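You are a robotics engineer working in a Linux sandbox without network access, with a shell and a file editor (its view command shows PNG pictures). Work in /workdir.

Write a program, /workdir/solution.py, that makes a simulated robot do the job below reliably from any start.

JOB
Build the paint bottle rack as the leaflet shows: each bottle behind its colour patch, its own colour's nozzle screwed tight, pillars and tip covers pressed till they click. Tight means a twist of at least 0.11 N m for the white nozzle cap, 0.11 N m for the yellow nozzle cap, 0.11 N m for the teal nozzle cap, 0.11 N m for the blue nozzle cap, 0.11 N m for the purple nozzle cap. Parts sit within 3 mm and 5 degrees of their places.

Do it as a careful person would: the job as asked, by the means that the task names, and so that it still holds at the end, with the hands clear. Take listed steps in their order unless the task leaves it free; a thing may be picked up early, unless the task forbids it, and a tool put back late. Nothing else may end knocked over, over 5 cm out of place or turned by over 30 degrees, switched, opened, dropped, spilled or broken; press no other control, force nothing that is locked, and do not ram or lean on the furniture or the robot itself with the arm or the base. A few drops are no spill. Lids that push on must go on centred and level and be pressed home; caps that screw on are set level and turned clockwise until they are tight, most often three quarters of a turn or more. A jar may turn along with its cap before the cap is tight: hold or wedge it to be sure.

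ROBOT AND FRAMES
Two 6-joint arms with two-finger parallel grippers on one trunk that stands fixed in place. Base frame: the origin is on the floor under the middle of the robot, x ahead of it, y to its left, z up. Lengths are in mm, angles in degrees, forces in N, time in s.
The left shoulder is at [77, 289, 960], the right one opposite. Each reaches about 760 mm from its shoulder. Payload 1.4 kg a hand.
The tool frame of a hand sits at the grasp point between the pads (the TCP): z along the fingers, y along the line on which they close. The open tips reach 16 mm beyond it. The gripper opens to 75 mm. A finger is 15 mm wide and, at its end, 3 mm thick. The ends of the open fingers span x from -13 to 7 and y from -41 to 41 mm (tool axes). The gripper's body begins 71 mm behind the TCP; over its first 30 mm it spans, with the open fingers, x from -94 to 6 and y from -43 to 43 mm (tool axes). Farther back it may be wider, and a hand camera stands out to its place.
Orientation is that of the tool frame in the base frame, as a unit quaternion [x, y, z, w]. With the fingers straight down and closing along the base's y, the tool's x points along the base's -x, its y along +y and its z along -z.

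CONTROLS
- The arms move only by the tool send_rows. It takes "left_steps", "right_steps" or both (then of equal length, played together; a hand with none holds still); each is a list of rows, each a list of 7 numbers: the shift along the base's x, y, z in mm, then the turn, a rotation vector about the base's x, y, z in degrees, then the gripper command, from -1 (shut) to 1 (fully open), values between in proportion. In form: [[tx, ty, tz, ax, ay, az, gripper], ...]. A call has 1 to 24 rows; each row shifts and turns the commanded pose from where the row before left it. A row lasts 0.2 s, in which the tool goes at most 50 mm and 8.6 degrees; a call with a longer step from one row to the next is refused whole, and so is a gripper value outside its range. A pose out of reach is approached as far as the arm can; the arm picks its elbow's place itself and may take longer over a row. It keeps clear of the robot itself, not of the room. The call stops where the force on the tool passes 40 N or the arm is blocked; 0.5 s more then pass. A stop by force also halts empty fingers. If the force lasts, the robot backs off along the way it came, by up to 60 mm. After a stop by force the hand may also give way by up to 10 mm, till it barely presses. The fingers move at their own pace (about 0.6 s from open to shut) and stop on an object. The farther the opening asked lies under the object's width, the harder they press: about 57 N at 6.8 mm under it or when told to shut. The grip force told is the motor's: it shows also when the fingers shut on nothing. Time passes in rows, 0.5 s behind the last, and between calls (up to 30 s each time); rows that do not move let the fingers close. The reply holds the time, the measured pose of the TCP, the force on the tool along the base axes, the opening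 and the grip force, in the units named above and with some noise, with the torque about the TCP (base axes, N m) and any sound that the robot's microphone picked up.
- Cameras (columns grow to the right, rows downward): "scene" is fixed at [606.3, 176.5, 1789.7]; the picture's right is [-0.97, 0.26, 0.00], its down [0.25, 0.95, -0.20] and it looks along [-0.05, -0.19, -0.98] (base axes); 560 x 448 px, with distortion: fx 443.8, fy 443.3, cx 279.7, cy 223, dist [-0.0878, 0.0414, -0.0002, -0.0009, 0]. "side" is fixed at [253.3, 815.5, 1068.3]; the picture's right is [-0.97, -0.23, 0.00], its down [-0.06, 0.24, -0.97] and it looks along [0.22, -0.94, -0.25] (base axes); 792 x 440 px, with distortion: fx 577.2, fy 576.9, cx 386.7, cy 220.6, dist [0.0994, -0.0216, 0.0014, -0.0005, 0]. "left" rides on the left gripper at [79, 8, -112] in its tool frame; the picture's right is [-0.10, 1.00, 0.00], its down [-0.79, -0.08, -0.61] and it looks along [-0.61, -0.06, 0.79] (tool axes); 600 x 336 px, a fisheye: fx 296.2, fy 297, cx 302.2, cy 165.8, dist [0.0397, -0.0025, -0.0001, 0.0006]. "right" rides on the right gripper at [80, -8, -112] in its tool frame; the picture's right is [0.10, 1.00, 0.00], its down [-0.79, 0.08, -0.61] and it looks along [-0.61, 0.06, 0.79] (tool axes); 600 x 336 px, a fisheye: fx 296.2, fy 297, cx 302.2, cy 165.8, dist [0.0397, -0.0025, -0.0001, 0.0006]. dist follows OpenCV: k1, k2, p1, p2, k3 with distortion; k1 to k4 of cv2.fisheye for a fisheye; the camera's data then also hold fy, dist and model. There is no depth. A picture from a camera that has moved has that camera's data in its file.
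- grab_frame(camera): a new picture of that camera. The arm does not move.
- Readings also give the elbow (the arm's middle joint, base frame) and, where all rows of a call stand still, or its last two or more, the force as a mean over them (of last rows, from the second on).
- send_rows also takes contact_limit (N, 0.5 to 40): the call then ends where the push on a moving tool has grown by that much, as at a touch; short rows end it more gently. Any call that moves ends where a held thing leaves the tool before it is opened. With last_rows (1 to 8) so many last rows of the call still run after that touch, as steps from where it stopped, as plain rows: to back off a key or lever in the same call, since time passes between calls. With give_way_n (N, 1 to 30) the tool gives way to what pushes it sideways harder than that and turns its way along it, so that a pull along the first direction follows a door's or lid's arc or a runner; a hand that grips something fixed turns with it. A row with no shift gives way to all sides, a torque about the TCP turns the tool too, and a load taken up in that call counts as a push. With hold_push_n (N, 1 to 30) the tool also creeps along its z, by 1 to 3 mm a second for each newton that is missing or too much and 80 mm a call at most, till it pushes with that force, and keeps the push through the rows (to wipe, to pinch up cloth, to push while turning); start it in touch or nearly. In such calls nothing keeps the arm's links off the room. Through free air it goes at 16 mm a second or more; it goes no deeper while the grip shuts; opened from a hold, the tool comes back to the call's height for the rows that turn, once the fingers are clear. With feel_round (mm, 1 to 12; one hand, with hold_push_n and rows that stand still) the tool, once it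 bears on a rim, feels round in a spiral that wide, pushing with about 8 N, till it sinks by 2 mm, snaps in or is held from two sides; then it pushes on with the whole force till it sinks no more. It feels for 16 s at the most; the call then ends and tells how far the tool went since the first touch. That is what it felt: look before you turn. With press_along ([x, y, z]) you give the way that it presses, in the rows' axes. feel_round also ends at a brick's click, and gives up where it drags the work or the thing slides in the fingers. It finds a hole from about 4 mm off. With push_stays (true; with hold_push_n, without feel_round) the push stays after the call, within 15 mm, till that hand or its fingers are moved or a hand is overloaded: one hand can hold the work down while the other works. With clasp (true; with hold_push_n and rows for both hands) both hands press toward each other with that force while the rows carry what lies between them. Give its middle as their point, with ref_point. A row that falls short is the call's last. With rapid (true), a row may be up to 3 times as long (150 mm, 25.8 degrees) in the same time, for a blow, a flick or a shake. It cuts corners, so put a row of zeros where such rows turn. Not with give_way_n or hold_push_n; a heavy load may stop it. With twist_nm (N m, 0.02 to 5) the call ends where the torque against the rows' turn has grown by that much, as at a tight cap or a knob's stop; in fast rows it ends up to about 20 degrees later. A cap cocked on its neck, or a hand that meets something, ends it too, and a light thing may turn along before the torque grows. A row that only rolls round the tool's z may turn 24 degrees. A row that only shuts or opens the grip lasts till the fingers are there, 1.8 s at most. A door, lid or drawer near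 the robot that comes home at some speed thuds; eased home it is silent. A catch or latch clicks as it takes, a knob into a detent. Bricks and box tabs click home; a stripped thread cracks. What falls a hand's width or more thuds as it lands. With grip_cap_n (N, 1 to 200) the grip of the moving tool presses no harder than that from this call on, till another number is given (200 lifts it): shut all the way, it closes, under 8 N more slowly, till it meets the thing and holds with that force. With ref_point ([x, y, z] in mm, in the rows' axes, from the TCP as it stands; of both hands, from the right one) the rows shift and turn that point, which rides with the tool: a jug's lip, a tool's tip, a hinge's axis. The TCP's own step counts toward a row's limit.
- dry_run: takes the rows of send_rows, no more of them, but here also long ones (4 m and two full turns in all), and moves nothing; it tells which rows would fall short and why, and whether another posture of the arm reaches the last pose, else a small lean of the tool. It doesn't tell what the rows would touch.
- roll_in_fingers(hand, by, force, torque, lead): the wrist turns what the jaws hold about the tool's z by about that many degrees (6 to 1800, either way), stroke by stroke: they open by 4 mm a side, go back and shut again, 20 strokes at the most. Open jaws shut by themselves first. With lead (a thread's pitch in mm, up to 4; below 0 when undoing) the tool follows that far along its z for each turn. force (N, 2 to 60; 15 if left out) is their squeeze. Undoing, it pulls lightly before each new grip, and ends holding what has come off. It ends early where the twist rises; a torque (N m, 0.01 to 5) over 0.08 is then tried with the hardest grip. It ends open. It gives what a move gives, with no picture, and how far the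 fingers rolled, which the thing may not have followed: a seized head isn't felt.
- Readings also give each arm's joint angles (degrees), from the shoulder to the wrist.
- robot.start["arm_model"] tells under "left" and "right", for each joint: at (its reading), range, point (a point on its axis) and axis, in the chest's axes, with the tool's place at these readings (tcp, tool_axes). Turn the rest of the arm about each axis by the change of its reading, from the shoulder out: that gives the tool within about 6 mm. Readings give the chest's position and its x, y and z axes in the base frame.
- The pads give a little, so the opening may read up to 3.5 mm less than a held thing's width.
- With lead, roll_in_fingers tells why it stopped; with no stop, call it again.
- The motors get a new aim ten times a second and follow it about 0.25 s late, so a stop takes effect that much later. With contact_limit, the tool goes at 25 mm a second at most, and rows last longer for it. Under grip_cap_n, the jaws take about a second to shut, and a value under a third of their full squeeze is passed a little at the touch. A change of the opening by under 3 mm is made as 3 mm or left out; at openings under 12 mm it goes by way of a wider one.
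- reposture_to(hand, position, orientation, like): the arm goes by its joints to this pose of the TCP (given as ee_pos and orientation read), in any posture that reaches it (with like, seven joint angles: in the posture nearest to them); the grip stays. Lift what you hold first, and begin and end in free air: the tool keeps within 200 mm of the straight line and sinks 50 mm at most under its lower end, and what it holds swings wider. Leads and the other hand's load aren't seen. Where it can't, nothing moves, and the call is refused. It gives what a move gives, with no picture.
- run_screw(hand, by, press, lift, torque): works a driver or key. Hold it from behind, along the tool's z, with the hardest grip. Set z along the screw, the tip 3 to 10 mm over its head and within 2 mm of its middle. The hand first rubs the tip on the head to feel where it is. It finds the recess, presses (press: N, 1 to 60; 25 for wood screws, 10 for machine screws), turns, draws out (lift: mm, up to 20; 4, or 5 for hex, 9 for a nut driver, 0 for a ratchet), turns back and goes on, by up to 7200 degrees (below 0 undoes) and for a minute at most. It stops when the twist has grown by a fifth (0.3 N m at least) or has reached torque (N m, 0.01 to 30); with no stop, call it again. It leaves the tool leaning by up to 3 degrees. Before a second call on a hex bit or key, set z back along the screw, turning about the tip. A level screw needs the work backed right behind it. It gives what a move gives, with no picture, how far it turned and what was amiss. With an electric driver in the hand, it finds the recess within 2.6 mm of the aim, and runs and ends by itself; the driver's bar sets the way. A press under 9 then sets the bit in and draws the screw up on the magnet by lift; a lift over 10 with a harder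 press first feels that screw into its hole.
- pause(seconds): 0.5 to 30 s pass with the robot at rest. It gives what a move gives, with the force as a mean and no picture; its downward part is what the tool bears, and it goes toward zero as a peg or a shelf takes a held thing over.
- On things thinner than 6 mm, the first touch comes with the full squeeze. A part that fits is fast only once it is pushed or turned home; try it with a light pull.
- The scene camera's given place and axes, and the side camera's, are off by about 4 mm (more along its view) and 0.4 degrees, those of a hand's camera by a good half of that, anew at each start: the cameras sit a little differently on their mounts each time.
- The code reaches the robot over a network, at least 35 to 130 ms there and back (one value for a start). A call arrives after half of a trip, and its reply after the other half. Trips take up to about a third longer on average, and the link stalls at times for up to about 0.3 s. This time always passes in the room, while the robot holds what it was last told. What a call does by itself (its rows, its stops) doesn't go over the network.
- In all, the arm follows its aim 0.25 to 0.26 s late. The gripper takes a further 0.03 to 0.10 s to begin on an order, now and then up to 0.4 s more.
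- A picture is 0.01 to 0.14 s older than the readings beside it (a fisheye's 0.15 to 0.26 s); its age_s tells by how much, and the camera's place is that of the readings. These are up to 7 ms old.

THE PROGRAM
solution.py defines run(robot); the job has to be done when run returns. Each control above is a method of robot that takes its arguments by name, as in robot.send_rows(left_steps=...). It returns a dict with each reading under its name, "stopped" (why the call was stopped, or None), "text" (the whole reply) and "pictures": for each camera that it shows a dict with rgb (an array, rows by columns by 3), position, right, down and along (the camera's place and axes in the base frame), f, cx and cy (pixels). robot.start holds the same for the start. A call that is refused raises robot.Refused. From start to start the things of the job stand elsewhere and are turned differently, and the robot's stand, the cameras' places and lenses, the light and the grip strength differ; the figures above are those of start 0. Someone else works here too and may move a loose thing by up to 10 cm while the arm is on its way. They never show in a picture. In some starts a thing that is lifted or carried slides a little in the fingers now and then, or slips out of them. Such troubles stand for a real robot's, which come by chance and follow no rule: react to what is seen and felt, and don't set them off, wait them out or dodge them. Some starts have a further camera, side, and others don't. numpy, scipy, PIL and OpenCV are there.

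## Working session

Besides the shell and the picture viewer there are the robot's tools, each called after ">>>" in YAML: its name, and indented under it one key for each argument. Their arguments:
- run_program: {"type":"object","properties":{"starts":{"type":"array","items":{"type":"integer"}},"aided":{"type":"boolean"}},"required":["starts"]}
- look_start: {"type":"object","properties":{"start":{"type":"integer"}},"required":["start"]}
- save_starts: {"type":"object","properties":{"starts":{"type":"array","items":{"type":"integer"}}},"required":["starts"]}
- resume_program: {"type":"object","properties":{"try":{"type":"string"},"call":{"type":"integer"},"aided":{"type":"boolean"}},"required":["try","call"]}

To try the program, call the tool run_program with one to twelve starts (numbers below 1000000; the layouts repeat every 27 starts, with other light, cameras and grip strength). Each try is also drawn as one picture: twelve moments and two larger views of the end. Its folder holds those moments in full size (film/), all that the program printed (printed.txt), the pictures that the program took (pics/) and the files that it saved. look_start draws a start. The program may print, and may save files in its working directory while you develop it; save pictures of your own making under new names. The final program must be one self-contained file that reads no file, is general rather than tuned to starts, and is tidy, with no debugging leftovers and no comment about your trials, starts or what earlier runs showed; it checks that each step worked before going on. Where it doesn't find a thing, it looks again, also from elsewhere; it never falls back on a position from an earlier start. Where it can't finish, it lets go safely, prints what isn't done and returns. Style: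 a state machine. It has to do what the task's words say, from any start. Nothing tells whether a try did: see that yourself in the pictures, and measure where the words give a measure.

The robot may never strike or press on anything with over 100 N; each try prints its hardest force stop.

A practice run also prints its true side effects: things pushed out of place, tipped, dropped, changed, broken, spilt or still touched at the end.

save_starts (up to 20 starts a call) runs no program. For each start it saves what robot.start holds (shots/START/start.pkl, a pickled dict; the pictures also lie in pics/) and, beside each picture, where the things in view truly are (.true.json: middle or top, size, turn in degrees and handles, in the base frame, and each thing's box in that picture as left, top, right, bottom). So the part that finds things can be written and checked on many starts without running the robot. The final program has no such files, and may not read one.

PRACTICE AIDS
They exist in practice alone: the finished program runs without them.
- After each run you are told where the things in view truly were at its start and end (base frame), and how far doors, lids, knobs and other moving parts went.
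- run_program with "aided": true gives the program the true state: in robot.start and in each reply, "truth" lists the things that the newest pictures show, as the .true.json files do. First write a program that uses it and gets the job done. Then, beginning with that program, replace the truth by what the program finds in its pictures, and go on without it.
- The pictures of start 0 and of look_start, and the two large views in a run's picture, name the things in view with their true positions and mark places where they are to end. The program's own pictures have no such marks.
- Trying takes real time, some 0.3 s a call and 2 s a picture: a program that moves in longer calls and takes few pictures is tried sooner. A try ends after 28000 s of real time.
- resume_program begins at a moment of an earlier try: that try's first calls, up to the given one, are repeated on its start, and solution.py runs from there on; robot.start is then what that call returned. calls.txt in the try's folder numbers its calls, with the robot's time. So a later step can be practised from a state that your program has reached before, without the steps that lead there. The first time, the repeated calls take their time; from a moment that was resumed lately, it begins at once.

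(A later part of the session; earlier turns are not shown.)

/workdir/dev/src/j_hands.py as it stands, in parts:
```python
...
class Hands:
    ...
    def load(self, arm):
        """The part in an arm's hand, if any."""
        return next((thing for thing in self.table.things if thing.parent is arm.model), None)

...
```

```bash
cd /workdir/dev/src; cat h_plans.py
```

```text
PITCH_STEP = 7.5
HOVER = 45.0
LEG_COST = 7.0
STROKE_OPENING = 42.0


ASKEW = {  # skews against the part's axis, height on it, way by which the fingers stay short of that, width between them, cost
    PILLAR: [((20, 35, 145, 160), 21, 1.5, 22, 8)],
    CAP: [((0, 15, 165, 180), 8.5, 0, 34, 5), ((0, 15, 165, 180), 8.5, 5, 34, 7), ((30, 45, 60, 120, 135, 150), 8.5, 0, 37, 8),
          ((75, 90), 9, 12.5, 20, 8), ((75, 90), 9, 15, 20, 12), ((150, 165, 180), 33, 2, 10, 7)],
    COVER: [((15, 165), 10, 3.5, 16, 6), ((30, 45, 135, 150), 10, 3.5, 18, 8), ((60, 120), 9.6, 3.5, 23, 8), ((75, 90, 105), 9.6, 3.5, 23, 6)]}


class Holds:
    """The ways to hold a kind of part, as poses of the tool in the part's frame.

    A way has a pitch (the hand's lean when the part stands), the height of the fingertips on the part, and
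    the depth by which they reach past its axis. Fitting asks for a pitch in a certain range. A lying part
    that is hard to reach can also be taken askew, but only to be laid down elsewhere.
    """

    def __init__(self, kind, pitches, heights, depths, fitting, slack, rise, squeeze, weight, sides=(0,)):
        self.kind, self.slack, self.rise, self.squeeze, self.weight = kind, slack, rise, squeeze, weight
        self.spins = np.arange(0, 360, kind.period or 15)
        pitch, height, depth, side = lattice(np.arange(pitches[0], pitches[1] + 1, PITCH_STEP), heights, depths, sides)
        self.pitches, self.per_pitch, self.straight = pitch, len(heights) * len(depths) * len(sides), len(pitch)
        R = hand_rotation(0, pitch)
        points = np.stack([depth * np.sign(pitch + 0.1), side, height], -1)
        self.cost = 0.1 * abs(height - heights[0]) + 0.3 * abs(depth - depths[0]) + (side / 40) ** 2
        low, best, high = fitting
        self.fitting_cost = np.where((low <= pitch) & (pitch <= high), ((pitch - best) / 12) ** 2, np.inf)
        self.openings = np.full(len(pitch), 2 * kind.radius + slack)
        for skews, height, short, width, cost in ASKEW.get(kind, []):
            skew, lean = lattice(np.unique(wrap(np.outer(skews, [1, -1]))), (10, 30, 45, 51, 54, 56, 58))
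            askew, each = about(0, skew) @ hand_rotation(0, 90 + lean), np.ones(len(skew))
            R, points = np.vstack([R, askew]), np.vstack([points, height * UP - short * askew[..., 2]])
            self.cost, self.fitting_cost = np.r_[self.cost, cost * each], np.r_[self.fitting_cost, np.inf * each]
            self.openings = np.r_[self.openings, (width + slack) * each]
        self.tools = Pose(points - R @ TIP, R)


HOLDS = {holds.kind: holds for holds in (
    Holds(PILLAR, (-135, 142), (23, 29), (3.5, 0), (22, 42, 60), 18, 30, 200, 0.1),
    Holds(DECK, (0, 60), (9.5,), (0, 9), (0, 35, 60), 20, 35, 200, 0.5, (-90, -30, 30, 90)),
    Holds(BOTTLE, (-135, 142), (68, 73), (0, -6), (15, 32, 70), 14, 68, 30, 1.0),
    Holds(CAP, (-135, 142), (8.5,), (3.5, 0), (37, 55, 75), 16, 30, 200, 0.05),
    Holds(COVER, (-135, 142), (10,), (1.5, -0.5, -2), (30, 48, 75), 18, 30, 200, 0.0))}


def clearance(hand, q, tools, opening, solids, load=None, finger_worth=3):
    """Room round the hand, its load and the forearm for an array of tool poses.

    Close to a part that has just been seen, the room round the fingers counts several times over.
    """
    solids = [s for s in solids if s.distance(tools.p).min() < 330]
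    fingers, body = finger_points(opening), body_balls(hand)
    if load is not None:
        fingers = np.vstack([fingers, load])
    groups = [(*link_balls(hand, q), 0, 1), (tools(body[:, :3]), body[:, 3], 4, 1), (tools(fingers), np.zeros(len(fingers)), 0, finger_worth)]
    room = np.min([worth * ((points[..., 2] - radii).min(-1) - TABLE) for points, radii, _, worth in groups] + [trunk_gap(hand, q)], 0)
    for points, radii, margin, worth in groups:
        free = room > 0
        room[free] = np.minimum(room[free], worth * gaps(points[free], solids, 30.0 / worth, radii + margin))
    return room


def paced(hand, a, b):
    """Joint readings from a to b, one to a row, with a gentle start and end."""
    tools = forward(hand, np.linspace(a, b, 6))
    shifts, turns = np.diff(tools.p, axis=0), turn_of(tools.R[1:] @ tools.inv().R[:-1])
    count = int(max(np.linalg.norm(shifts, axis=1).max() / 8.4, np.linalg.norm(turns, axis=1).max() / 1.56, abs(b - a).max() / 8) + 2)
    speeds = np.minimum(np.minimum(np.arange(count) + 1, count - np.arange(count)) * 0.45, 1)
    return a + np.outer(speeds.cumsum() / speeds.sum(), b - a)


def route(arm, goal, opening, solids, load=None):
    """Joint readings along a short and free way to a pose of the tool."""
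    def stations(pose):
        inward = unit((shoulder(arm.hand) - pose.p) * [1, 1, 0])
        shifts = [up * UP + back * inward for up, back in ((40, 0), (80, 10), (130, 40), (180, 100), (20, 70), (90, 110))]
        return [[]] + [[q] for q in (arm.model.joints(pose.shifted(shift)) for shift in shifts) if freedom(q) > 3]

    def slack(path):
        path = np.vstack([arm.q, path])
        path = np.vstack([np.linspace(a, b, 3)[:2] for a, b in zip(path, path[1:])] + [path[-1]])
        tools = arm.model.tools(path)
        room = clearance(arm.hand, path, tools, opening, solids, load, 1)
        ends = [0.7 * room[i] - 1 + 0.2 * np.linalg.norm(tools.p - tools.p[i], axis=1) for i in (0, -1)]
        return (room - np.minimum(24, np.minimum(*ends))).min()

    end = arm.model.joints(goal)
    if joint_margin(end) < 1:
        raise Trouble("out of reach")
    high = arm.model.joints(Pose(shoulder(arm.hand) + [300, -60 * SIDE[arm.hand], 40], hand_rotation(0, 30)))
    ways = [[arm.q] + a + via + b + [end] for a, via, b in itertools.product(stations(arm.pose), ([], [high]), stations(goal))]
    paths = sorted((np.vstack([paced(arm.hand, a, b) for a, b in zip(way, way[1:])]) for way in ways), key=len)
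    best, best_slack = None, -8.0
    for path in paths:
        found = slack(path)
        if found > best_slack:
            best, best_slack = path, found
        if found >= 0:
            break
    if best is None:
        raise Trouble("no free way")
    return best


def viewpoint(arm, target, azimuth, lean, distance, solids):
    """A free pose of the tool, as near to the one asked as can be, from which the camera sees the target beside the fingers."""
    changes = np.array(lattice((0, -12, 12, -24, 24), (0, -8, 8, 16, 24, 36), (0, -35, 35, 70, 120)), float).T
    azimuth, lean, distance = ([azimuth, lean, distance] + changes).T
    R = hand_rotation(azimuth, lean)
    tools = Pose(target - hand_rotation(azimuth, lean + 24)[..., 2] * distance[:, None] - R @ arm.model.mount.p, R)
    q = arm.model.joints(tools)
    free = (freedom(q) > 9) & (clearance(arm.hand, q, tools, 75, solids, None, 1) >= 25)
    if not free.any():
        raise Trouble("no place to look from")
    return tools[np.where(free, ((changes / [12, 8, 35]) ** 2).sum(1), np.inf).argmin()]


def pose_costs(arm, tools, opening, solids, rise, least_freedom=1.2, least_room=4.0):
    """Cost of each of an array of tool poses that are reached from above; infinite where one is not possible.

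    A nearly straight arm may start to swing, so it costs extra.
    """
    q, above = arm.model.joints(tools), arm.model.joints(tools.shifted(rise * UP))
    free, stretch = np.minimum(freedom(q), freedom(above)), np.maximum(38 - np.minimum(q, above)[:, 2], 0)
    costs, room = np.full(len(q), np.inf), np.full(len(q), 30.0)
    usable = (free > least_freedom) & (tools(np.array([[86, 0, -121], [-83, 0, -97]]))[..., 2].min(1) > TABLE + 13 + least_room)
    for height in (0, rise / 2, rise):
        if usable.any():
            found = clearance(arm.hand, q[usable], tools[usable].shifted(height * UP), opening, solids)
            room[usable] = np.minimum(room[usable], found)
            usable &= room > least_room
    costs[usable] = (12 / room[usable]) ** 2 + 10 / free[usable] + ((q[usable, 4] - 90) / 45) ** 2 + (q[usable, 5] / 120) ** 2
    return costs + (stretch / 3) ** 2


def fitting_costs(arm, holds, tools, solids, least_freedom=7.0, least_room=4.0):
    """Fitting wants spare reach, and a wrist that is not bent sideways much."""
    costs = pose_costs(arm, tools, 2 * holds.kind.radius + holds.slack / 2, solids, holds.rise, least_freedom, least_room)
    return costs + ((arm.model.joints(tools)[:, 4] - 90) / 25) ** 2


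class Options:
    """For each way to hold a part that rests in a pose: the best pose of one arm's tool, and its cost."""

    def __init__(self, arm, holds, pose, solids, fitting):
        is_lying = abs(pose.R[2, 2]) < 0.7
        spins = np.degrees(np.arctan2(pose.R[2, 1], pose.R[2, 0])) + np.array([0.0, 180.0]) if is_lying else holds.spins
        tools = (pose @ spin(spins))[:, None] @ holds.tools
        extra = holds.fitting_cost if fitting else holds.cost
        wanted = np.isfinite(extra) & (is_lying | (np.arange(len(extra)) < holds.straight)) & (tools.R[..., 2, 2] < -0.2)
        costs = np.full(wanted.shape, np.inf)
        if fitting:
            costs[wanted] = fitting_costs(arm, holds, tools[wanted], solids)
        else:
            for opening in np.unique(holds.openings[wanted.any(0)]):
                chosen = wanted & (holds.openings == opening)
                costs[chosen] = pose_costs(arm, tools[chosen], opening, solids, HOVER)
        self.costs = costs.min(0) + extra
        self.tools = tools[costs.argmin(0), np.arange(len(extra))]

    def allow_tipping(self, holds):
        """Let the part be set down one step of pitch off level, from where it tips into place."""
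        tipping = copy.deepcopy(self)
        for shift in (-holds.per_pitch, holds.per_pitch):
            own = np.arange(holds.straight)
            other = np.clip(own + shift, 0, holds.straight - 1)
            better = self.costs[other] + 2.5 < tipping.costs[own]
            own, other = own[better], other[better]
            tipping.costs[own], tipping.tools.p[own], tipping.tools.R[own] = self.costs[other] + 2.5, self.tools.p[other], self.tools.R[other]
        return tipping


class Leg:
    """One carry of a part: the arm, its hold, its tool's poses where it takes and lets go, and the stop that it leads to."""

    def __init__(self, thing, arm, hold, take, give=None, stop=None, cost=0.0):
        self.thing, self.arm, self.hold, self.take, self.give, self.stop, self.cost = thing, arm, hold, take, give, stop, cost


class Stop:
    """A pose in which a part rests on its way, with each arm's options there and the best leg onward."""

    def __init__(self, arms, thing, pose, solids, is_seat=False):
        self.thing, self.pose, self.is_seat = thing, pose, is_seat
        holds = HOLDS[thing.kind]
        self.take = {arm: Options(arm, holds, pose, solids, is_seat) for arm in arms}
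        tips = not holds.kind.period and not is_seat
        self.give = {arm: options.allow_tipping(holds) if tips else options for arm, options in self.take.items()}
        self.leg, self.cost = None, 0.0 if is_seat else np.inf

    @property
    def is_in_reach(self):
        return any(np.isfinite(options.costs).any() for options in self.take.values())

    def consider(self, other):
        for arm, options in self.take.items():
            costs = options.costs + other.give[arm].costs + other.cost + LEG_COST
            hold = costs.argmin()
            if costs[hold] < self.cost:
                self.cost = costs[hold]
                self.leg = Leg(self.thing, arm, hold, options.tools[hold], other.give[arm].tools[hold], other, self.cost)


def stops_at(arms, thing, spot, solids):
    """The stops on one spot of the table, with room for a part that lands a little aside."""
    kind, roomy = thing.kind, [Solid(solid.pose, solid.half + 5, solid.is_round) for solid in solids]
    poses = [kind.resting(*spot, yaw, 0) for yaw in range(0, max(kind.period, 1), 15)]
    if thing.pose.R[2, 2] < 0.7:
        poses += [kind.resting(*spot, yaw, 90) for yaw in range(0, 360, 30)]
    return [Stop(arms, thing, pose, roomy) for pose in poses]


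def plan_leg(arms, thing, seat, solids, spots, shunned):
    """The next leg of the cheapest way from where a part rests to its seat, by up to two stops on the table.

    Grasps like the shunned ones, which have failed, cost more.
    """
    start = Stop(arms, thing, thing.pose, solids)
    if not start.is_in_reach:
        return None
    for options, failed in itertools.product(start.take.values(), shunned):
        options.costs += 6 * (np.degrees(Rotation.from_matrix(options.tools.R @ failed.R.T).magnitude()) < 12)
    end, stops = Stop(arms, thing, seat, solids, True), []
    start.consider(end)
    for count, spot in enumerate(itertools.islice(spots, 8)):
        if start.cost < 2 * LEG_COST + 5 + 5 * count:
            break
        new = stops_at(arms, thing, spot, solids)
        stops += new
        for stop, other in itertools.chain(zip(new, itertools.repeat(end)), itertools.product(stops, stops), itertools.product([start], stops)):
            stop.consider(other)
    return start.leg


def plan_move(arms, thing, solids, spots):
    """A leg that brings a part to one of the spots, to stay there."""
    start = Stop(arms, thing, thing.pose, solids)
    for count, spot in enumerate(itertools.islice(spots, 4 * start.is_in_reach)):
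        for stop in stops_at(arms, thing, spot, solids):
            stop.cost = count
            start.consider(stop)
    return start.leg


def plan_press(arms, thing, solids):
    """The steepest good hold on a part that stands in its place, for pressing it down hard."""
    holds, legs = HOLDS[thing.kind], []
    for arm in arms:
        options = Options(arm, holds, thing.pose, solids, False)
        costs = options.costs[:holds.straight] + ((holds.pitches - 10) / 9) ** 2
        costs += ((arm.model.joints(options.tools[:holds.straight])[:, 4] - 90) / 15) ** 2
        legs.append(Leg(thing, arm, costs.argmin(), options.tools[costs.argmin()], cost=costs.min()))
    leg = min(legs, key=lambda leg: leg.cost)
    if leg.cost == np.inf:
        raise Trouble(f"no room to press the {thing}")
    return leg


def resting_place(arm, thing, spots, wish, solids):
    """The pose of the tool, most like the one wished, in which a held part comes to rest on one of the spots."""
    kind = thing.kind
    azimuth, lean = lattice(heading(wish.R[:, 1]) - 90 + np.arange(-90, 91, 10), np.arange(-60, 76, 1.5))
    R = hand_rotation(azimuth, lean)
    parts = Pose(np.zeros((len(R), 3)), R) @ thing.local
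    tilt = np.degrees(np.arccos(np.clip(parts.R[:, 2, 2], -1, 1)))
    off_level = abs(tilt[:, None] - list(kind.rests)).min(1)
    level = off_level < (4 if kind.period else max(11, off_level.min() + 3))
    R, parts, off_level = R[level], parts[level], off_level[level]
    lowest = parts(thing.corners())[..., 2].min(1)
    for spare, spot in itertools.product((0, 4, 8), itertools.islice(spots, 8 * level.any())):
        tools = Pose(np.c_[spot - parts(kind.middle[None])[:, 0, :2], kind.level + spare - lowest], R)
        costs = pose_costs(arm, tools, arm.opening + HOLDS[kind].slack / 2, solids, 30)
        costs += (off_level / 5) ** 2 + (np.degrees(Rotation.from_matrix(R @ wish.R.T).magnitude()) / 6) ** 1.5
        if np.isfinite(costs).any():
            return tools[costs.argmin()]
    raise Trouble(f"no place to set the {thing} down")


def stroke_plan(arms, cap, solids):
    """The arm, the lean and the azimuths of the longest free clockwise stroke round a cap."""
    best, azimuths = (0, None, None, None), np.arange(110.0, -111, -5)
    for arm, lean in itertools.product(arms, (52, 45, 58, 38, 65)):
        tools = stroke_tools(cap, azimuths, lean)
        q = arm.model.joints(tools)
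        free = (freedom(q) > 5) & (abs(q[:, 4] - 90) < 60) & (clearance(arm.hand, q, tools, STROKE_OPENING, solids) > 12)
        runs = np.split(azimuths, np.nonzero(~free)[0])
        longest = max([runs[0]] + [run[1:] for run in runs[1:]], key=len)
        spare = max(len(longest) - 21, 0)
        longest = longest[spare // 2:][:21]
        worth = len(longest) + 0.1 * spare - 0.15 * abs(lean - 52)
        if worth > best[0]:
            best = worth, arm, lean, longest
    if best[0] < 4:
        raise Trouble(f"no room to turn the {cap}")
    return best[1:]


def stroke_tools(cap, azimuths, lean):
    R = hand_rotation(azimuths, lean)
    return Pose(cap.pose(9 * UP) + 5.5 * about(2, azimuths)[..., 0] - R @ TIP, R)
```

```bash
cd /workdir/dev; cat s1.py replay.py trace.py mkdev.py ed.py dumpviews.py; ls ../runs/033_start*/views.pkl ../runs/035_start*/views.pkl
```

```text
# replay a survey up to search_all, then hand over
exec(open('/workdir/dev/replay.py').read())
import io,contextlib
def surveyed(run):
    old=Table.search_all
    def stop(T): raise Done
    Table.search_all=stop
    with contextlib.redirect_stdout(io.StringIO()): J=play(run,-1,1e9)
    Table.search_all=old
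    return J
def cands(T,thing):
    solids=T.solids(thing);recent=T.views_since(thing.missed_since,solids)
    for arrays in T.guesses(thing,recent):
        print(thing,'peak',arrays[0].p.mean(0))
        for score,pose,views in T.candidates(thing,arrays,recent,solids):
            m=Match(views,thing.shape,pose,scatter(pose,0.3*thing.kind.sliding,Pose(pose(thing.kind.middle))),solids)
            print('    %.2f'%score,pose(thing.kind.middle),'%.1f %.0f'%(pose.R[2,2],heading(pose.R[:,0])),[v.number for v in views],m.count,m.expected,'alike %.2f'%likeness(views,thing.shape.spots,pose[None])[0])
def overlay(views,shape,poses,solids,name='/workdir/dev/v/m.png',half=60,sc=3,cols=6):
    ims=[]
    for v,pose in zip(views,poses):
        e=Edges(v,shape,pose,solids,2);c=v.project(pose(np.array([[0,0,50.]])))[0].astype(int)
        im=cv2.resize(cv2.copyMakeBorder((255*(v.rgb[...,::-1]/255.)**.8).astype(np.uint8),200,200,200,200,0)[c[1]+200-half:c[1]+200+half,c[0]+200-half:c[0]+200+half],None,fx=sc,fy=sc,interpolation=cv2.INTER_CUBIC)
        for u in (e.at-c+half+.5)*sc-.5: cv2.circle(im,tuple((u*8).astype(int)),7,(0,0,255),-1,cv2.LINE_AA,3)
        cv2.putText(im,str(v.number),(4,16),0,.55,(0,255,255),2);ims.append(im)
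    while len(ims)%cols: ims.append(0*ims[0])
    cv2.imwrite(name,np.vstack([np.hstack(ims[i:i+cols]) for i in range(0,len(ims),cols)]))
# replays a recorded run against the sources given by SRC, from a checkpoint
import sys,os,glob,pickle
sys.path.insert(0,'/workdir/dev');from rec import records
exec(open('/workdir/dev/trace.py').read())
class Done(BaseException): pass
class Refused(Exception): pass
class Replay:
    def __init__(s,run,n=0,until=1e9):
        s.d='/workdir/runs/'+run;s.R=records(s.d);s.n=n;s.Refused=Refused;s.until=until
        F=sorted(glob.glob(s.d+'/pics/*.png'),key=lambda f:int(f.split('/')[-1].split('_')[0]));F=iter([f for f in F if not f.split('/')[-1].startswith('000_')])
        s.files={i:next(F) for i,r in enumerate(s.R) if r[0]=='grab_frame'};s.start=s.R[0][2]
        s.i=[i for i,r in enumerate(s.R) if not isinstance(r[2],str)][n]
    def reply(s,i):
        name,k,r=s.R[i]
        if name=='grab_frame': r=dict(r,pictures={k['camera']:dict(r['pictures'][k['camera']],rgb=cv2.imread(s.files[i])[...,::-1])})
        return r
    def __getattr__(s,name):
        def call(**k):
            s.i+=1
            if s.i>=len(s.R) or G['t']>s.until: raise Done
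            if s.R[s.i][0]!=name: print('DIVERGED',s.i,name,s.R[s.i][0]);raise Done
            if isinstance(s.R[s.i][2],str): raise Refused(s.R[s.i][2])
            s.n+=1;return s.reply(s.i)
        return call
def ck_before(run,t):
    best=None
    for l in open('/workdir/runs/%s/log.txt'%run):
        w=l.split()
        if w and w[-1].startswith('ck') and w[-1][2:].isdigit() and float(w[0])<=t: best=int(w[-1][2:]),w[1].lower()
    return best
G['dump']='/dev/null'
def play(run,t0,t1):
    global draw,checkpoint
    draw=lambda *a:0;checkpoint=lambda J:0
    c=ck_before(run,t0);r=Replay(run,c[0] if c else 0,t1);G['robot']=r;G['t']=0
    J=restore(r.d+'/ck%04d.pkl'%c[0],r) if c else Job(r)
    try: J.run(getattr(J,c[1]) if c else J.survey)
    except Done: pass
    return J
# development wrapper: loads the sources, logs what the program does
import os,sys,glob,time,pickle,json,traceback,types
for f in sorted(glob.glob(os.environ.get('SRC','/workdir/dev/src')+'/[a-y]*_*.py'),key=lambda f:os.path.basename(f).split('_')[0]): exec(compile(open(f).read(),f,'exec'))
cv2.setNumThreads(1)
np.set_printoptions(precision=1,suppress=True,linewidth=220)
G={'t':0,'truth':None,'n':0}
def P(*a): print('%5.0f'%G['t'],*a)
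def traced(cls,name,fmt):
    fn=getattr(cls,name) if isinstance(cls,type) else cls[name]
    def w(*a,**k):
        t=time.process_time();r=fn(*a,**k);G['dt']=time.process_time()-t
        try: m=fmt(a,r)
        except Exception as e: m='(trace failed: %r)'%e
        if m: P('  ',name,m)
        return r
    w.__name__=name
    if isinstance(cls,type): setattr(cls,name,w)
    else: cls[name]=w
def desc(R):
    az=heading(R[:,1])-90;z=R[:,2];return '%d/%d'%(wrap(az),np.degrees(np.arctan2(z@toward(az),-z[2])))
def _read(a,r):
    G['t']=r['time_s'];G['n']+=1
    return [l for l in r['text'].splitlines() if not l.startswith(('left','right','chest','time_s','stops so','truth'))] or None
traced(Arm,'read',_read)
traced(Arm,'line_up',lambda a,r:'%s'%(a[0].miss(a[1],a[2])[0]))
traced(Arm,'lower',lambda a,r:'%s'%(a[0].miss(a[1],a[2])[0]))
traced(Arm,'resync',lambda a,r:a[0].hand)
traced(Arm,'press',lambda a,r:'%s %s F%s'%(a[3],G['job'].step.off.p,np.array(a[0].reply.get(a[0].hand+'_wrist_force',0))))
traced(Arm,'set_opening',lambda a,r:'%.0f -> %s %sN'%(a[1],a[0].opening,a[0].reply[a[0].hand+'_finger_force']))
traced(Table,'search',lambda a,r:'%s %s %s %.1fs'%(a[1],r,(a[1].centre.round(),a[1].pose.R[2,2].round(1)) if r else '',G['dt']))
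traced(globals(),'plan_leg',lambda a,r:'%s %s %.1fs'%(a[1],r and '%s %s %s hold%d last=%s cost %.0f to %s'%(r.arm.hand,desc(r.take.R),desc(r.give.R),r.hold,r.stop.is_seat,r.cost,r.stop.pose.p.round()),G['dt']))
traced(globals(),'plan_move',lambda a,r:'%s %s'%(a[1],r and (r.arm.hand,desc(r.take.R),r.stop.pose.p.round())))
traced(globals(),'plan_press',lambda a,r:'%s %s %.1f'%(r.arm.hand,desc(r.take.R),r.cost))
traced(Table,'likelier_way',lambda a,r:'FLIP %s'%a[1] if r is not a[2] else None)
traced(globals(),'stroke_plan',lambda a,r:'%s %s %s..%s'%(r[0].hand,r[1],r[2][0],r[2][-1]))
traced(globals(),'route',lambda a,r:'%.1fs'%G['dt'] if G['dt']>3 else None)
traced(Fitter,'stroke',lambda a,r:'%.0f %s z %.1f yaw %.1f'%(r[0],r[1],a[2].local.p[2],wrap(heading(a[2].parent.local.R[:,0]),90)))
traced(Fitter,'sits',lambda a,r:'%s %s tilt %.1f'%(r,a[2].off.p,angle_between(a[2].off.R[:,2],UP)))
traced(Hands,'see_load',lambda a,r:'off %s'%(G['job'].step.off.p) if G['state']=='fit' else None)
def short(t): return (t.colour[0] if t.colour else '')+t.kind.name[:3]
_measure=Table.measure;_Match=Match
class Match(_Match):
    def __init__(s,*a,**k):
        _Match.__init__(s,*a,**k)
        if G.get('M') is not None: G['M'].append(s)
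def measure(self,thing,view,solids):
    G['M']=[];before=thing.pose;r=_measure(self,thing,view,solids);G.setdefault('log',[]).append((thing,r,G['M'],before));G['M']=None;return r
Table.measure=measure
def draw(v,name):
    im=cv2.resize((255*(v.rgb[...,::-1]/255.)**.8).astype(np.uint8),None,fx=2,fy=2,interpolation=cv2.INTER_CUBIC)
    for t,r,ms,_ in G['log']:
        for u in (ms[-1].edges[0].at+.5)*2-.5: cv2.circle(im,tuple((u*8).astype(int)),7,{True:(0,200,0),False:(0,0,255),None:(255,0,255)}[r],-1,cv2.LINE_AA,3)
    cv2.imwrite(name,im,[cv2.IMWRITE_JPEG_QUALITY,85])
_observe0=Table.observe
def dump_view(J,v):
    pp=lambda p:(p.p,p.R);T=J.table
    d=dict(n=v.number,t=G['t'],state=G.get('state'),step=str(J.step.thing),pose=pp(v.pose),arms=[(pp(s.pose),s.half,s.is_round) for s in v.arms],rest=[(pp(s.pose),s.half,s.is_round) for s in T.deck_rest],
           hulls=G.get('hulls'),things=[(t.kind.name,t.colour,t.known,pp(t.pose),'held' if t.is_held else 'loose' if t.parent is None else 'fitted',t.seen_in==v.number,t is J.step.thing) for t in T.things])
    with open(G.get('dump','views.pkl'),'ab') as f: pickle.dump(d,f)
_add_view=Table.add_view
def add_view(T,picture,camera,arms,hulls=()):
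    G['hulls']=list(hulls);return _add_view(T,picture,camera,arms,G['hulls'])
Table.add_view=add_view
def observe(T,v):
    G['log']=[];t0=time.process_time();r=_observe0(T,v);dt=time.process_time()-t0
    J=G['job'];draw(v,'v%03d.jpg'%v.number);out=[];key=(J.step.thing,J.step.parent,T.base)
    for t,ok,ms,before in G['log']:
        m=ms[-1]
        if m.expected>=12 and (t in key or ok is False or (ok and len(ms)>1)): out.append('%s:%s%s%d/%d'%(short(t),{True:'',False:'NO ',None:'? '}[ok],'L'*(len(ms)>1),m.count,m.expected)+(' %s'%(m.pose.p-before.p) if t in key and ok else ''))
    dump_view(J,v)
    P('   #%d seen %d %s %.1fs'%(v.number,len(r[0]),' '.join(out),dt));G['log']=[]
    return r
Table.observe=observe
class _Pickler(pickle.Pickler):
    def persistent_id(s,o):
        if isinstance(o,Kind): return ('kind',o.name)
        if isinstance(o,View): return ('view',)
        if o is G['robot']: return ('robot',)
        if isinstance(o,type) and globals().get(o.__name__) is o: return ('class',o.__name__)
    def reducer_override(s,o):
        if globals().get(type(o).__name__) is type(o): return (object.__new__,(type(o),),o.__dict__)
        return NotImplemented
class _Unpickler(pickle.Unpickler):
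    def persistent_load(s,p): return {'kind':lambda:globals()[p[1].upper()],'view':lambda:None,'robot':lambda:G['robot'],'class':lambda:globals()[p[1]]}[p[0]]()
def checkpoint(J):
    n=getattr(G['robot'],'n',0)
    try: _Pickler(open('ck%04d.pkl'%n,'wb')).dump(J)
    except Exception as e: P('checkpoint failed',repr(e))
    return n
def restore(path,robot):
    G['robot']=robot;J=_Unpickler(open(path,'rb')).load();J.table.views=[];G['job']=J
    for t in J.table.things: t.__dict__.setdefault('rests_since',0)
    for a in J.hands.arms: a.__dict__.setdefault('turned_since_anchor',0.0)
    for s in sum(J.stages,[]): s.__dict__.setdefault('is_loose',False);s.__dict__.setdefault('presses',0)
    return J
def state(name):
    fn=getattr(Job,name)
    def w(self):
        G['job']=self;G['state']=name
        P(name.upper(),self.step.thing,'cpu %.0f'%time.process_time(),'ck%d'%checkpoint(self) if name in('choose','screw') else '')
        try: return fn(self)
        except Trouble:
            P('TROUBLE at',' < '.join('%s:%d'%(f.name,f.lineno) for f in traceback.extract_tb(sys.exc_info()[2])[:0:-1] if f.name!='w'));raise
    w.__name__=name;setattr(Job,name,w)
for n in [n for n,f in vars(Job).items() if callable(f) and n not in('__init__','run','pending','plan')]: state(n)
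def start(robot,until=None,ck=None,first='choose'):
    sys.stdout=open('log.txt','w',1);G['robot']=robot
    try:
        J=restore(ck,robot) if ck else Job(robot)
        if until: J.stages=J.stages[:until]
        J.run(getattr(J,first) if ck else J.survey)
        checkpoint(J)
    except Exception: traceback.print_exc(file=sys.stdout)
    P('END cpu %.0f'%time.process_time())
# builds solution.py = sources + tracing + recording, in one file; argv[1] = 'survey' stops after the survey pictures
import glob,os,sys,shutil
files=sorted(glob.glob('/workdir/dev/src/[a-y]*_*.py'),key=lambda f:os.path.basename(f).split('_')[0])
src='\n\n'.join(open(f).read() for f in files)
tr=''.join(l for l in open('/workdir/dev/trace.py') if not l.startswith('for f in sorted(glob.glob(os.environ'))
rec=''.join(l for l in open('/workdir/dev/record.py') if "open('src.py'" not in l)
extra=''
if sys.argv[1:]==['survey']: extra="def _stop(T): raise RuntimeError('survey only')\nTable.search_all=_stop\n"
open('/workdir/solution.py','w').write(src+'\n\n'+tr+'\n'+rec+'\n'+extra+'def run(robot): start(Recorder(robot))\n')
n=max(int(d[:3]) for d in os.listdir('/workdir/runs'))+1
shutil.rmtree('/workdir/dev/old/src_%03d'%n,ignore_errors=True);shutil.copytree('/workdir/dev/src','/workdir/dev/old/src_%03d'%n);print('for run',n)
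import re
def sub(f,a,b,n=1):
    p='/workdir/dev/src/'+f;s=open(p).read()
    assert s.count(a)>=1,(f,a);assert n==0 or s.count(a)==n,(f,a,s.count(a))
    open(p,'w').write(s.replace(a,b))
def between(f,a,b,new):
    p='/workdir/dev/src/'+f;s=open(p).read();i=s.index(a);j=s.index(b,i+1) if b else len(s)
    open(p,'w').write(s[:i]+new+s[j:])
exec(open('/workdir/dev/replay.py').read())
for run in sys.argv[1:]:
    G['dump']='/workdir/runs/%s/views.pkl'%run
    if os.path.exists(G['dump']): os.remove(G['dump'])
    play(run,-1,1e9 if not run.endswith('63') else 900)
../runs/033_start55/views.pkl
../runs/033_start58/views.pkl
../runs/033_start60/views.pkl
../runs/033_start66/views.pkl
../runs/033_start68/views.pkl
../runs/035_start83/views.pkl
../runs/035_start84/views.pkl
../runs/035_start86/views.pkl
../runs/035_start88/views.pkl
../runs/035_start89/views.pkl
../runs/035_start91/views.pkl
../runs/035_start92/views.pkl
../runs/035_start94/views.pkl
../runs/035_start96/views.pkl
../runs/035_start97/views.pkl
../runs/035_start98/views.pkl
../runs/035_start99/views.pkl
```

```bash
cd /workdir; cat dev/vm.py; ls runs/033_start63 | head -40; ls runs/033_start63/pics | head -30; cat runs/033_start63/log.txt | grep -v "read \|resync" | head -90
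```

```text
# montage of logged views: vm.py run out cols scale n1 n2 ... (optional crop=x0,y0,x1,y1 in doubled pixels)
import sys,glob,cv2,numpy as np
a=sys.argv[1:];crop=[x for x in a if x.startswith('crop=')];a=[x for x in a if not x.startswith('crop=')]
d=glob.glob('/workdir/runs/%s*'%a[0])[0];cols=int(a[1]);sc=float(a[2]);ims=[]
for n in a[3:]:
    im=cv2.imread('%s/v%03d.jpg'%(d,int(n)))
    if crop: x0,y0,x1,y1=map(int,crop[0][5:].split(','));im=im[y0:y1,x0:x1]
    elif ims or im.shape[1]!=1200: im=cv2.resize(im,(1200,672))
    im=cv2.resize(im,None,fx=sc,fy=sc,interpolation=cv2.INTER_AREA if sc<1 else cv2.INTER_CUBIC);cv2.putText(im,n,(4,16),0,.55,(0,255,255),2);ims.append(im)
while len(ims)%cols: ims.append(0*ims[0])
cv2.imwrite('/workdir/dev/v/m.png',np.vstack([np.hstack(ims[i:i+cols]) for i in range(0,len(ims),cols)]))
calls.txt
ck0188.pkl
ck0231.pkl
ck0263.pkl
ck0299.pkl
ck0333.pkl
ck0378.pkl
ck0408.pkl
ck0461.pkl
ck0494.pkl
ck0589.pkl
ck0686.pkl
ck0785.pkl
ck0884.pkl
ck0980.pkl
ck1076.pkl
ck1174.pkl
ck1270.pkl
ck1367.pkl
ck1463.pkl
ck1558.pkl
ck1660.pkl
film
film.png
log.txt
pics
printed.txt
record.pkl
solution.py
src.py
v001.jpg
v002.jpg
v003.jpg
v004.jpg
v005.jpg
v006.jpg
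v007.jpg
v008.jpg
v009.jpg
v010.jpg
000_left.json
000_left.png
000_right.json
000_right.png
000_scene.json
000_scene.png
000_side.json
000_side.png
013_right.json
013_right.png
019_right.json
019_right.png
025_right.json
025_right.png
031_right.json
031_right.png
037_right.json
037_right.png
043_right.json
043_right.png
049_right.json
049_right.png
055_right.json
055_right.png
061_right.json
061_right.png
072_left.json
072_left.png
078_left.json
078_left.png
    0 SURVEY pillar cpu 0 
   13    #1 seen 1 bas:206/216 [0.  0.2 0.4] 0.0s
   19    #2 seen 1 bas:156/156 [-2.4  2.9  0.7] 0.0s
   26    #3 seen 1 bas:314/326 [-0.4  0.6 -0.8] 0.0s
   32    #4 seen 1 bas:304/318 [ 0.9 -2.2 -0.3] 0.0s
   38    #5 seen 1 bas:237/240 [-0.3  1.3  0.7] 0.0s
   45    #6 seen 1 bas:286/300 [ 1.2  0.  -0.4] 0.0s
   51    #7 seen 1 bas:233/246 [ 0.5 -0.6 -0. ] 0.0s
   56    #8 seen 1 bas:255/262 [-1.1 -0.1 -0.7] 0.0s
   63    #9 seen 1 bas:268/277 [ 0.1 -0.8  0. ] 0.0s
   76    #10 seen 1 bas:L248/257 [0.9 0.1 0. ] 0.1s
   83    #11 seen 1 bas:307/328 [ 2.  -0.8  5.9] 0.0s
   89    #12 seen 1 bas:318/331 [ 1.1 -1.4 -0.8] 0.0s
   97    #13 seen 1 bas:177/223 [-1.5  1.8 -2. ] 0.0s
  104    #14 seen 1 bas:202/216 [ 0.1 -1.4  0.1] 0.0s
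  111    #15 seen 1 bas:281/311 [ 0.3  0.1 -0.2] 0.0s
  116    #16 seen 1 bas:284/311 [-0.1  0.1 -0.9] 0.0s
  123    #17 seen 1 bas:355/355 [-0.8  3.1 -3.4] 0.0s
  123    search leaflet True (array([655., 146., 720.]), np.float64(1.0)) 0.8s
  123    search deck True (array([387.,  63., 738.]), np.float64(1.0)) 1.9s
  123    search purple bottle False  3.9s
  123    search blue bottle False  4.1s
  123    search teal bottle True (array([452., 322., 774.]), np.float64(1.0)) 4.4s
  123    search yellow bottle False  4.4s
  123    search white bottle True (array([369., 303., 774.]), np.float64(1.0)) 3.7s
  123    search purple bottle True (array([519., 298., 774.]), np.float64(1.0)) 4.2s
  123    search blue bottle False  4.2s
  123    search yellow bottle False  4.2s
  123    search pillar True (array([476.,  13., 747.]), np.float64(1.0)) 0.5s
  123    search pillar True (array([461.,  89., 729.]), np.float64(-0.0)) 0.6s
  123    search pillar True (array([483., 193., 729.]), np.float64(0.0)) 0.6s
  123    search pillar True (array([464., -43., 729.]), np.float64(-0.0)) 0.6s
  123    search purple cap True (array([ 683., -244.,  735.]), np.float64(-0.0)) 0.9s
  123    search blue cap True (array([ 499., -282.,  735.]), np.float64(0.0)) 1.0s
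  123    search teal cap True (array([ 676., -165.,  735.]), np.float64(-0.0)) 0.9s
  123    search yellow cap True (array([ 469., -177.,  735.]), np.float64(-0.0)) 0.8s
  123    search white cap True (array([ 586., -168.,  735.]), np.float64(-0.0)) 6.2s
  123    search purple cover True (array([ 373., -212.,  730.]), np.float64(1.0)) 0.5s
  123    search blue cover True (array([ 533., -174.,  730.]), np.float64(1.0)) 0.5s
  123    search teal cover True (array([ 414., -155.,  730.]), np.float64(1.0)) 0.5s
  123    search yellow cover True (array([ 478., -133.,  727.]), np.float64(-0.0)) 0.5s
  123    search white cover True (array([ 412., -194.,  730.]), np.float64(1.0)) 0.6s
  123    search blue bottle False  4.2s
  159    #18 seen 9 bas:186/189 [-0.7 -0.7 -0.1] pbot:L69/107 tbot:L73/130 pil:86/87 [ 0.1  0.1 -0.1] 0.2s
  165    #19 seen 15 bas:47/53 [-0.1 -0.   0.1] dec:L163/230 wbot:L47/70 pil:33/33 [ 0.2  0.  -0. ] bcap:L61/87 0.2s
  165    search blue bottle False  3.7s
  175    #20 seen 9 bas:313/341 [-1.7 -0.4 -0.7] tbot:L83/130 pil:76/82 [-0.1 -0.   0. ] wcap:L28/41 0.2s
  175    search blue bottle False  3.8s
  185    #21 seen 15 bas:201/213 [-0.5  0.4 -0.8] dec:L120/175 pbot:L43/72 wbot:L39/44 pil:79/87 [ 0.   0.  -0.1] bcap:L57/87 0.2s
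  185    search blue bottle False  3.7s
  195    #22 seen 16 bas:141/162 [ 0.2  0.6 -0.1] pil:68/85 [-0.1 -0.1  0. ] wcap:L54/65 0.2s
  195    search blue bottle False  3.7s
  204    #23 seen 16 bas:33/41 [-0.7 -0.4 -0.3] wbot:L42/69 pil:70/85 [-0.3 -0.2  0.1] pil:L29/44 wcov:L25/36 0.2s
  204    search blue bottle False  3.6s
  215    #24 seen 2 bas:119/123 [ 0.   0.3 -0. ] pbot:L47/60 0.1s
  215    search blue bottle False  3.9s
  226    #25 seen 6 bas:183/226 [-0.9 -1.   0.5] pbot:L63/76 pcap:L47/64 tcap:L60/87 0.1s
  226    search blue bottle False  4.8s
  239    #26 seen 17 bas:177/207 [ 0.3  2.2 -0.4] pbot:L85/103 tbot:L34/49 pil:84/84 [0.2 0.3 0. ] wcap:L58/72 0.2s
  239    search blue bottle False  4.6s
  250    #27 seen 5 bas:135/147 [-0.4 -0.1 -0.1] 0.1s
  250    search blue bottle False  3.9s
  260    #28 seen 10 bas:234/263 [-0.9 -0.7 -0.3] bcap:L61/85 wcap:L65/85 0.1s
  260    search blue bottle False  3.7s
  279    #29 seen 12 bas:289/319 [-0.1  0.2 -0.4] pil:74/84 [0.  0.1 0. ] 0.1s
  279    search blue bottle False  3.8s
  289    #30 seen 13 bas:58/63 [ 0.1 -0.8 -0.4] pil:38/38 [-0.   0.1  0. ] 0.1s
  289    search blue bottle False  4.2s
  300    #31 seen 4 bas:284/319 [1.9 1.4 0.3] 0.1s
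  300    search blue bottle False  5.0s
  311    #32 seen 17 bas:28/28 [-0.5 -0.5 -1. ] tbot:L87/123 pil:71/73 [0.1 0.  0. ] wcap:L85/111 0.2s
  311    search blue bottle False  4.7s
  322    #33 seen 12 bas:185/192 [-0.1 -0.1 -0.3] pil:71/86 [-0.   0.1  0. ] pil:L20/32 0.2s
  322    search blue bottle False  4.7s
  335    #34 seen 11 bas:330/339 [ 0.7 -0.5 -0.4] pil:74/84 [-0.1  0.1  0.1] 0.2s
  335    search blue bottle False  4.8s
  335 TROUBLE at find:129 < survey:38
survey: the blue bottle is nowhere to be seen
  335 RECOVER pillar cpu 129 
  343 CHOOSE pillar cpu 129 ck188
  343    #35 seen 19 bas:326/355 [ 0.   0.3 -0.1] pbot:L94/130 tbot:L87/130 pil:69/88 [ 0.  -0.1  0. ] 0.2s
  343    plan_leg pillar left -30/37 0/37 hold92 last=True cost 8 to [604. 233. 742.] 1.1s
  343 TAKE pillar cpu 130 
  358    #36 seen 13 bas:216/226 [-0.1  0.9 -0.4] dec:L55/76 pil:66/84 [-0.1 -0.2 -0. ] bcap:L61/87 tcap:L48/55 0.2s
  362    line_up [-2.8  2.2 -9.4  0.5  0.8  0. ]
  363    lower [-0.   0.2 -0.9 -0.1  0.1  0. ]
  364    set_opening 0 -> 16.9 52.1N
  366    #37 seen 13 bas:166/173 [-0.6 -0.4 -0.7] dec:L56/79 pil:47/51 [ 0.7 -0.3 -0.3] wcap:L57/86 wcov:L21/32 0.2s
  366 FIT pillar cpu 131 
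  373    #38 seen 3 bas:130/171 [-0.9 -1.3  0.1] pil:42/51 [-0.2  0.   0.2] 0.1s
```

```bash
cd /workdir; python - <<'E'
import cv2,glob,numpy as np
F=sorted(glob.glob('runs/033_start63/pics/*.png'),key=lambda f:int(f.split('/')[-1].split('_')[0]))
F=[f for f in F if not f.split('/')[-1].startswith('000_')][:17]
ims=[cv2.resize(cv2.imread(f),(600,336)) for f in F[9:17]]+[cv2.resize(cv2.imread(F[2]),(600,336))]
cv2.imwrite('dev/v/m.png',np.vstack([np.hstack(ims[i:i+3]) for i in range(0,9,3)]))
E
```

```text
(no output)
```

View /workdir/dev/v/m.png

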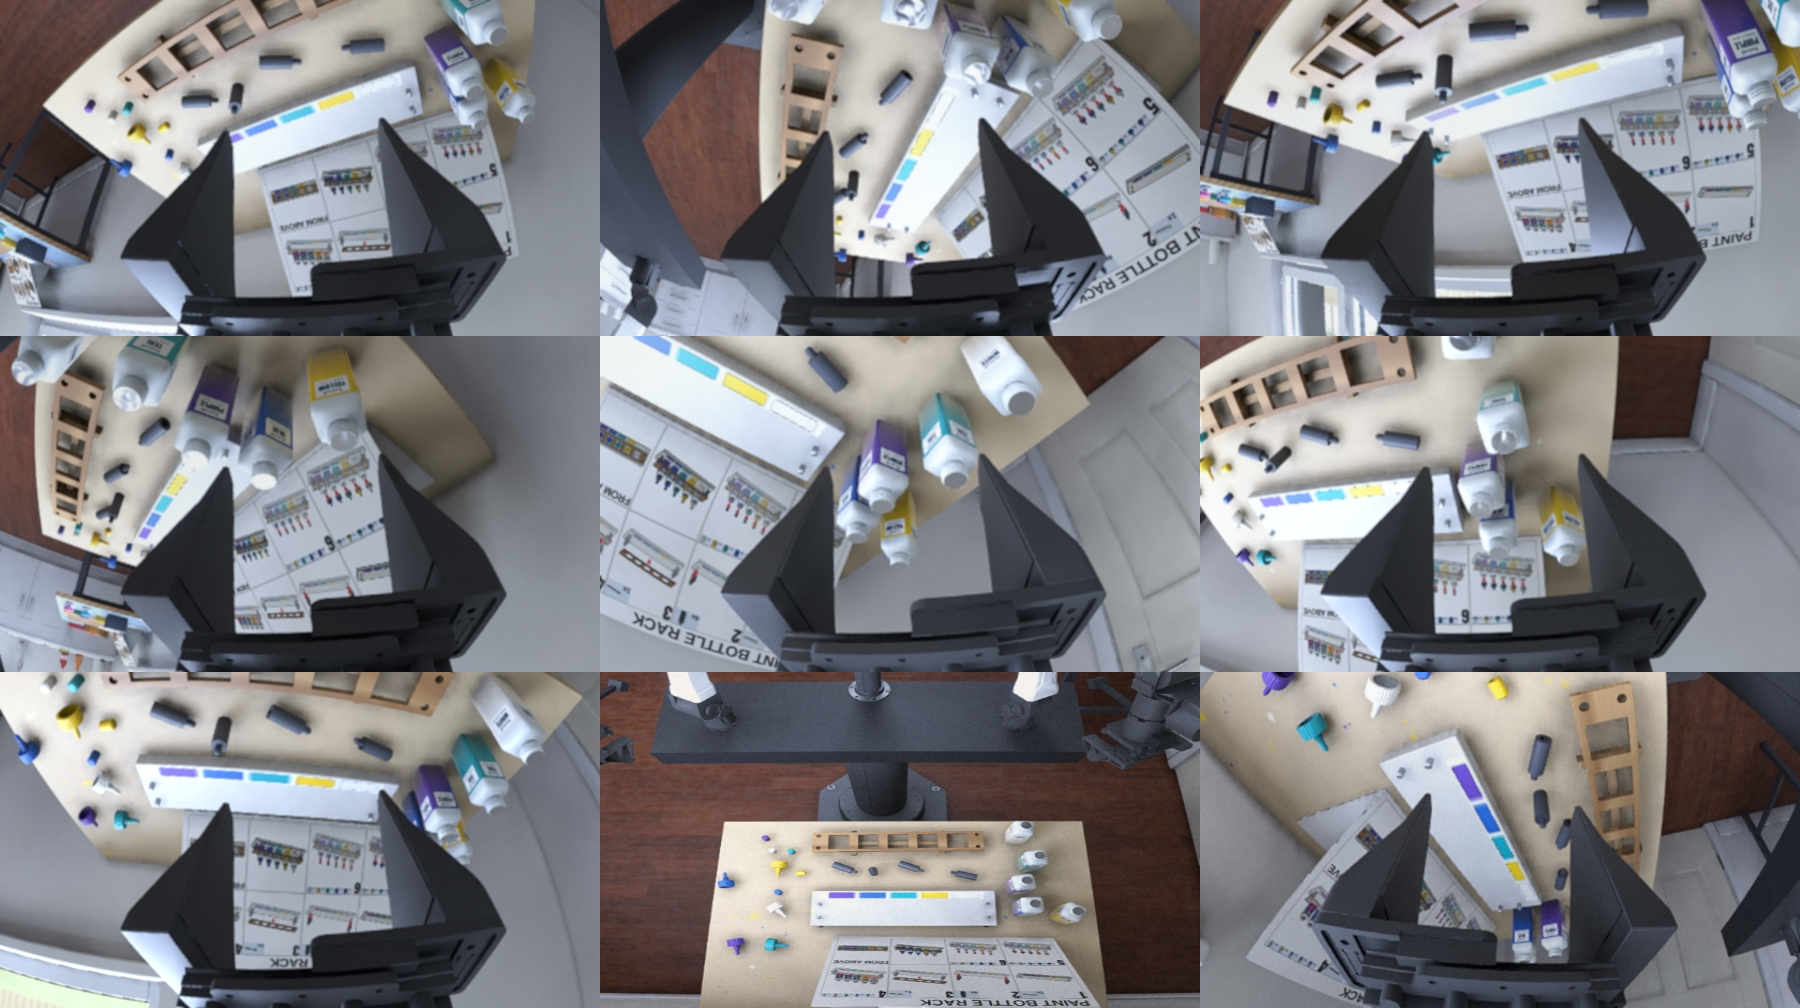

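```bash
cd /workdir; python - <<'E'
import json,glob,numpy as np
for L in range(27):
    T={}
    for f in glob.glob('shots/%d/pics/000_*.true.json'%L):
        for t in json.load(open(f))['things']: T[t['name']]=t
    if L==0: print([ (k,list(v.keys())) for k,v in T.items()][:3], list(T))
    print(L,' | '.join('%s %d,%d,%d y%d t%s'%(k[:3],*t['centre'],t.get('yaw',0),t.get('tilt','')) for k,t in T.items() if 'bottle' in k))
E
```

```text
[('rack deck', ['name', 'centre', 'size', 'yaw', 'tilt', 'foot_top_z', 'box']), ('white square bottle', ['name', 'centre', 'size', 'yaw', 'tilt', 'foot_top_z', 'box']), ('yellow square bottle', ['name', 'centre', 'size', 'yaw', 'tilt', 'foot_top_z', 'box'])] ['rack deck', 'white square bottle', 'yellow square bottle', 'teal square bottle', 'blue square bottle', 'purple square bottle', 'rack pillar', 'white nozzle cap', 'white tip cover', 'yellow nozzle cap', 'yellow tip cover', 'teal nozzle cap', 'teal tip cover']
0 whi 388,232,774 y-173 t0 | yel 498,247,774 y-83 t0 | tea 382,304,774 y-69 t0 | blu 617,241,774 y-90 t0 | pur 456,319,774 y-175 t0
1 whi 269,293,774 y-124 t0 | yel 360,334,774 y-119 t0 | tea 287,365,774 y-70 t0 | blu 568,347,774 y-67 t0 | pur 449,396,774 y-153 t0
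2 whi 447,251,774 y137 t0 | yel 543,232,774 y-84 t0 | tea 433,356,774 y-102 t0 | blu 662,313,774 y-86 t0 | pur 582,308,774 y-149 t0
3 whi 339,258,774 y-84 t0 | yel 438,275,774 y79 t0 | tea 332,354,774 y-88 t0 | blu 597,302,774 y-112 t0 | pur 473,351,774 y-120 t0
4 whi 293,188,774 y87 t0 | yel 382,175,774 y-177 t0 | tea 317,282,774 y105 t0 | blu 530,219,774 y-90 t0 | pur 446,191,774 y-62 t0
5 whi 273,245,774 y-90 t0 | yel 370,282,774 y-127 t0 | tea 274,328,774 y122 t0 | blu 475,240,774 y-92 t0 | pur 443,322,774 y-75 t0
6 whi 332,201,774 y125 t0 | yel 450,213,774 y-104 t0 | tea 335,276,774 y-73 t0 | blu 542,212,774 y-104 t0 | pur 479,303,774 y-110 t0
7 whi 417,189,774 y173 t0 | yel 482,184,774 y-101 t0 | tea 415,267,774 y-87 t0 | blu 605,242,774 y-102 t0 | pur 475,247,774 y-89 t0
8 whi 370,156,774 y-87 t0 | yel 491,130,774 y-114 t0 | tea 404,248,774 y-78 t0 | blu 626,212,774 y-74 t0 | pur 537,215,774 y-100 t0
9 whi 372,301,774 y-5 t0 | yel 602,378,774 y-123 t0 | tea 456,321,774 y-81 t0 | blu 582,303,774 y-88 t0 | pur 522,293,774 y-81 t0
10 whi 422,290,774 y-104 t0 | yel 524,304,774 y-97 t0 | tea 444,370,774 y-83 t0 | blu 702,338,774 y-83 t0 | pur 512,401,774 y-105 t0
11 whi 527,93,774 y-102 t0 | yel 426,141,774 y-123 t0 | tea 440,213,774 y43 t0 | blu 728,167,774 y84 t0 | pur 558,168,774 y-62 t0
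12 whi 303,186,774 y-79 t0 | yel 370,192,774 y116 t0 | tea 287,262,774 y-111 t0 | blu 481,209,774 y-70 t0 | pur 383,296,774 y28 t0
13 whi 375,178,774 y-118 t0 | yel 377,249,774 y-82 t0 | tea 292,301,774 y-129 t0 | blu 581,241,774 y-134 t0 | pur 366,319,774 y-58 t0
14 whi 393,168,774 y-98 t0 | yel 471,192,774 y-77 t0 | tea 380,234,774 y-71 t0 | blu 554,188,774 y-99 t0 | pur 510,266,774 y-70 t0
15 whi 318,238,774 y-95 t0 | yel 400,275,774 y-103 t0 | tea 336,350,774 y-124 t0 | blu 554,256,774 y-80 t0 | pur 508,349,774 y-97 t0
16 whi 378,319,774 y-87 t0 | yel 466,294,774 y-105 t0 | tea 410,401,774 y-98 t0 | blu 581,295,774 y-63 t0 | pur 562,367,774 y-84 t0
17 whi 321,263,774 y-109 t0 | yel 395,261,774 y-84 t0 | tea 341,331,774 y-78 t0 | blu 539,321,774 y-144 t0 | pur 521,249,774 y124 t0
18 whi 266,197,774 y-70 t0 | yel 357,225,774 y145 t0 | tea 258,294,774 y-92 t0 | blu 450,263,774 y-33 t0 | pur 376,297,774 y-83 t0
19 whi 334,371,774 y-118 t0 | yel 427,365,774 y-84 t0 | tea 344,455,774 y-102 t0 | blu 577,386,774 y-109 t0 | pur 513,452,774 y-82 t0
20 whi 346,147,774 y-114 t0 | yel 417,171,774 y-82 t0 | tea 368,236,774 y-115 t0 | blu 490,225,774 y-163 t0 | pur 430,245,774 y-90 t0
21 whi 359,368,774 y179 t0 | yel 423,375,774 y-91 t0 | tea 326,460,774 y-81 t0 | blu 532,411,774 y170 t0 | pur 449,441,774 y22 t0
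22 whi 409,161,774 y-87 t0 | yel 531,155,774 y-59 t0 | tea 407,224,774 y-89 t0 | blu 614,189,774 y-59 t0 | pur 491,235,774 y-96 t0
23 whi 377,316,774 y-66 t0 | yel 481,271,774 y-48 t0 | tea 373,394,774 y-82 t0 | blu 670,338,774 y-64 t0 | pur 568,391,774 y42 t0
24 whi 388,288,774 y-119 t0 | yel 510,270,774 y-100 t0 | tea 370,360,774 y-145 t0 | blu 654,270,774 y-168 t0 | pur 574,267,774 y-105 t0
25 whi 395,154,774 y-107 t0 | yel 487,128,774 y103 t0 | tea 377,230,774 y-71 t0 | blu 566,213,774 y-97 t0 | pur 463,197,774 y-88 t0
26 whi 357,298,774 y-70 t0 | yel 434,312,774 y-116 t0 | tea 323,382,774 y-82 t0 | blu 571,359,774 y-115 t0 | pur 417,387,774 y-107 t0
```

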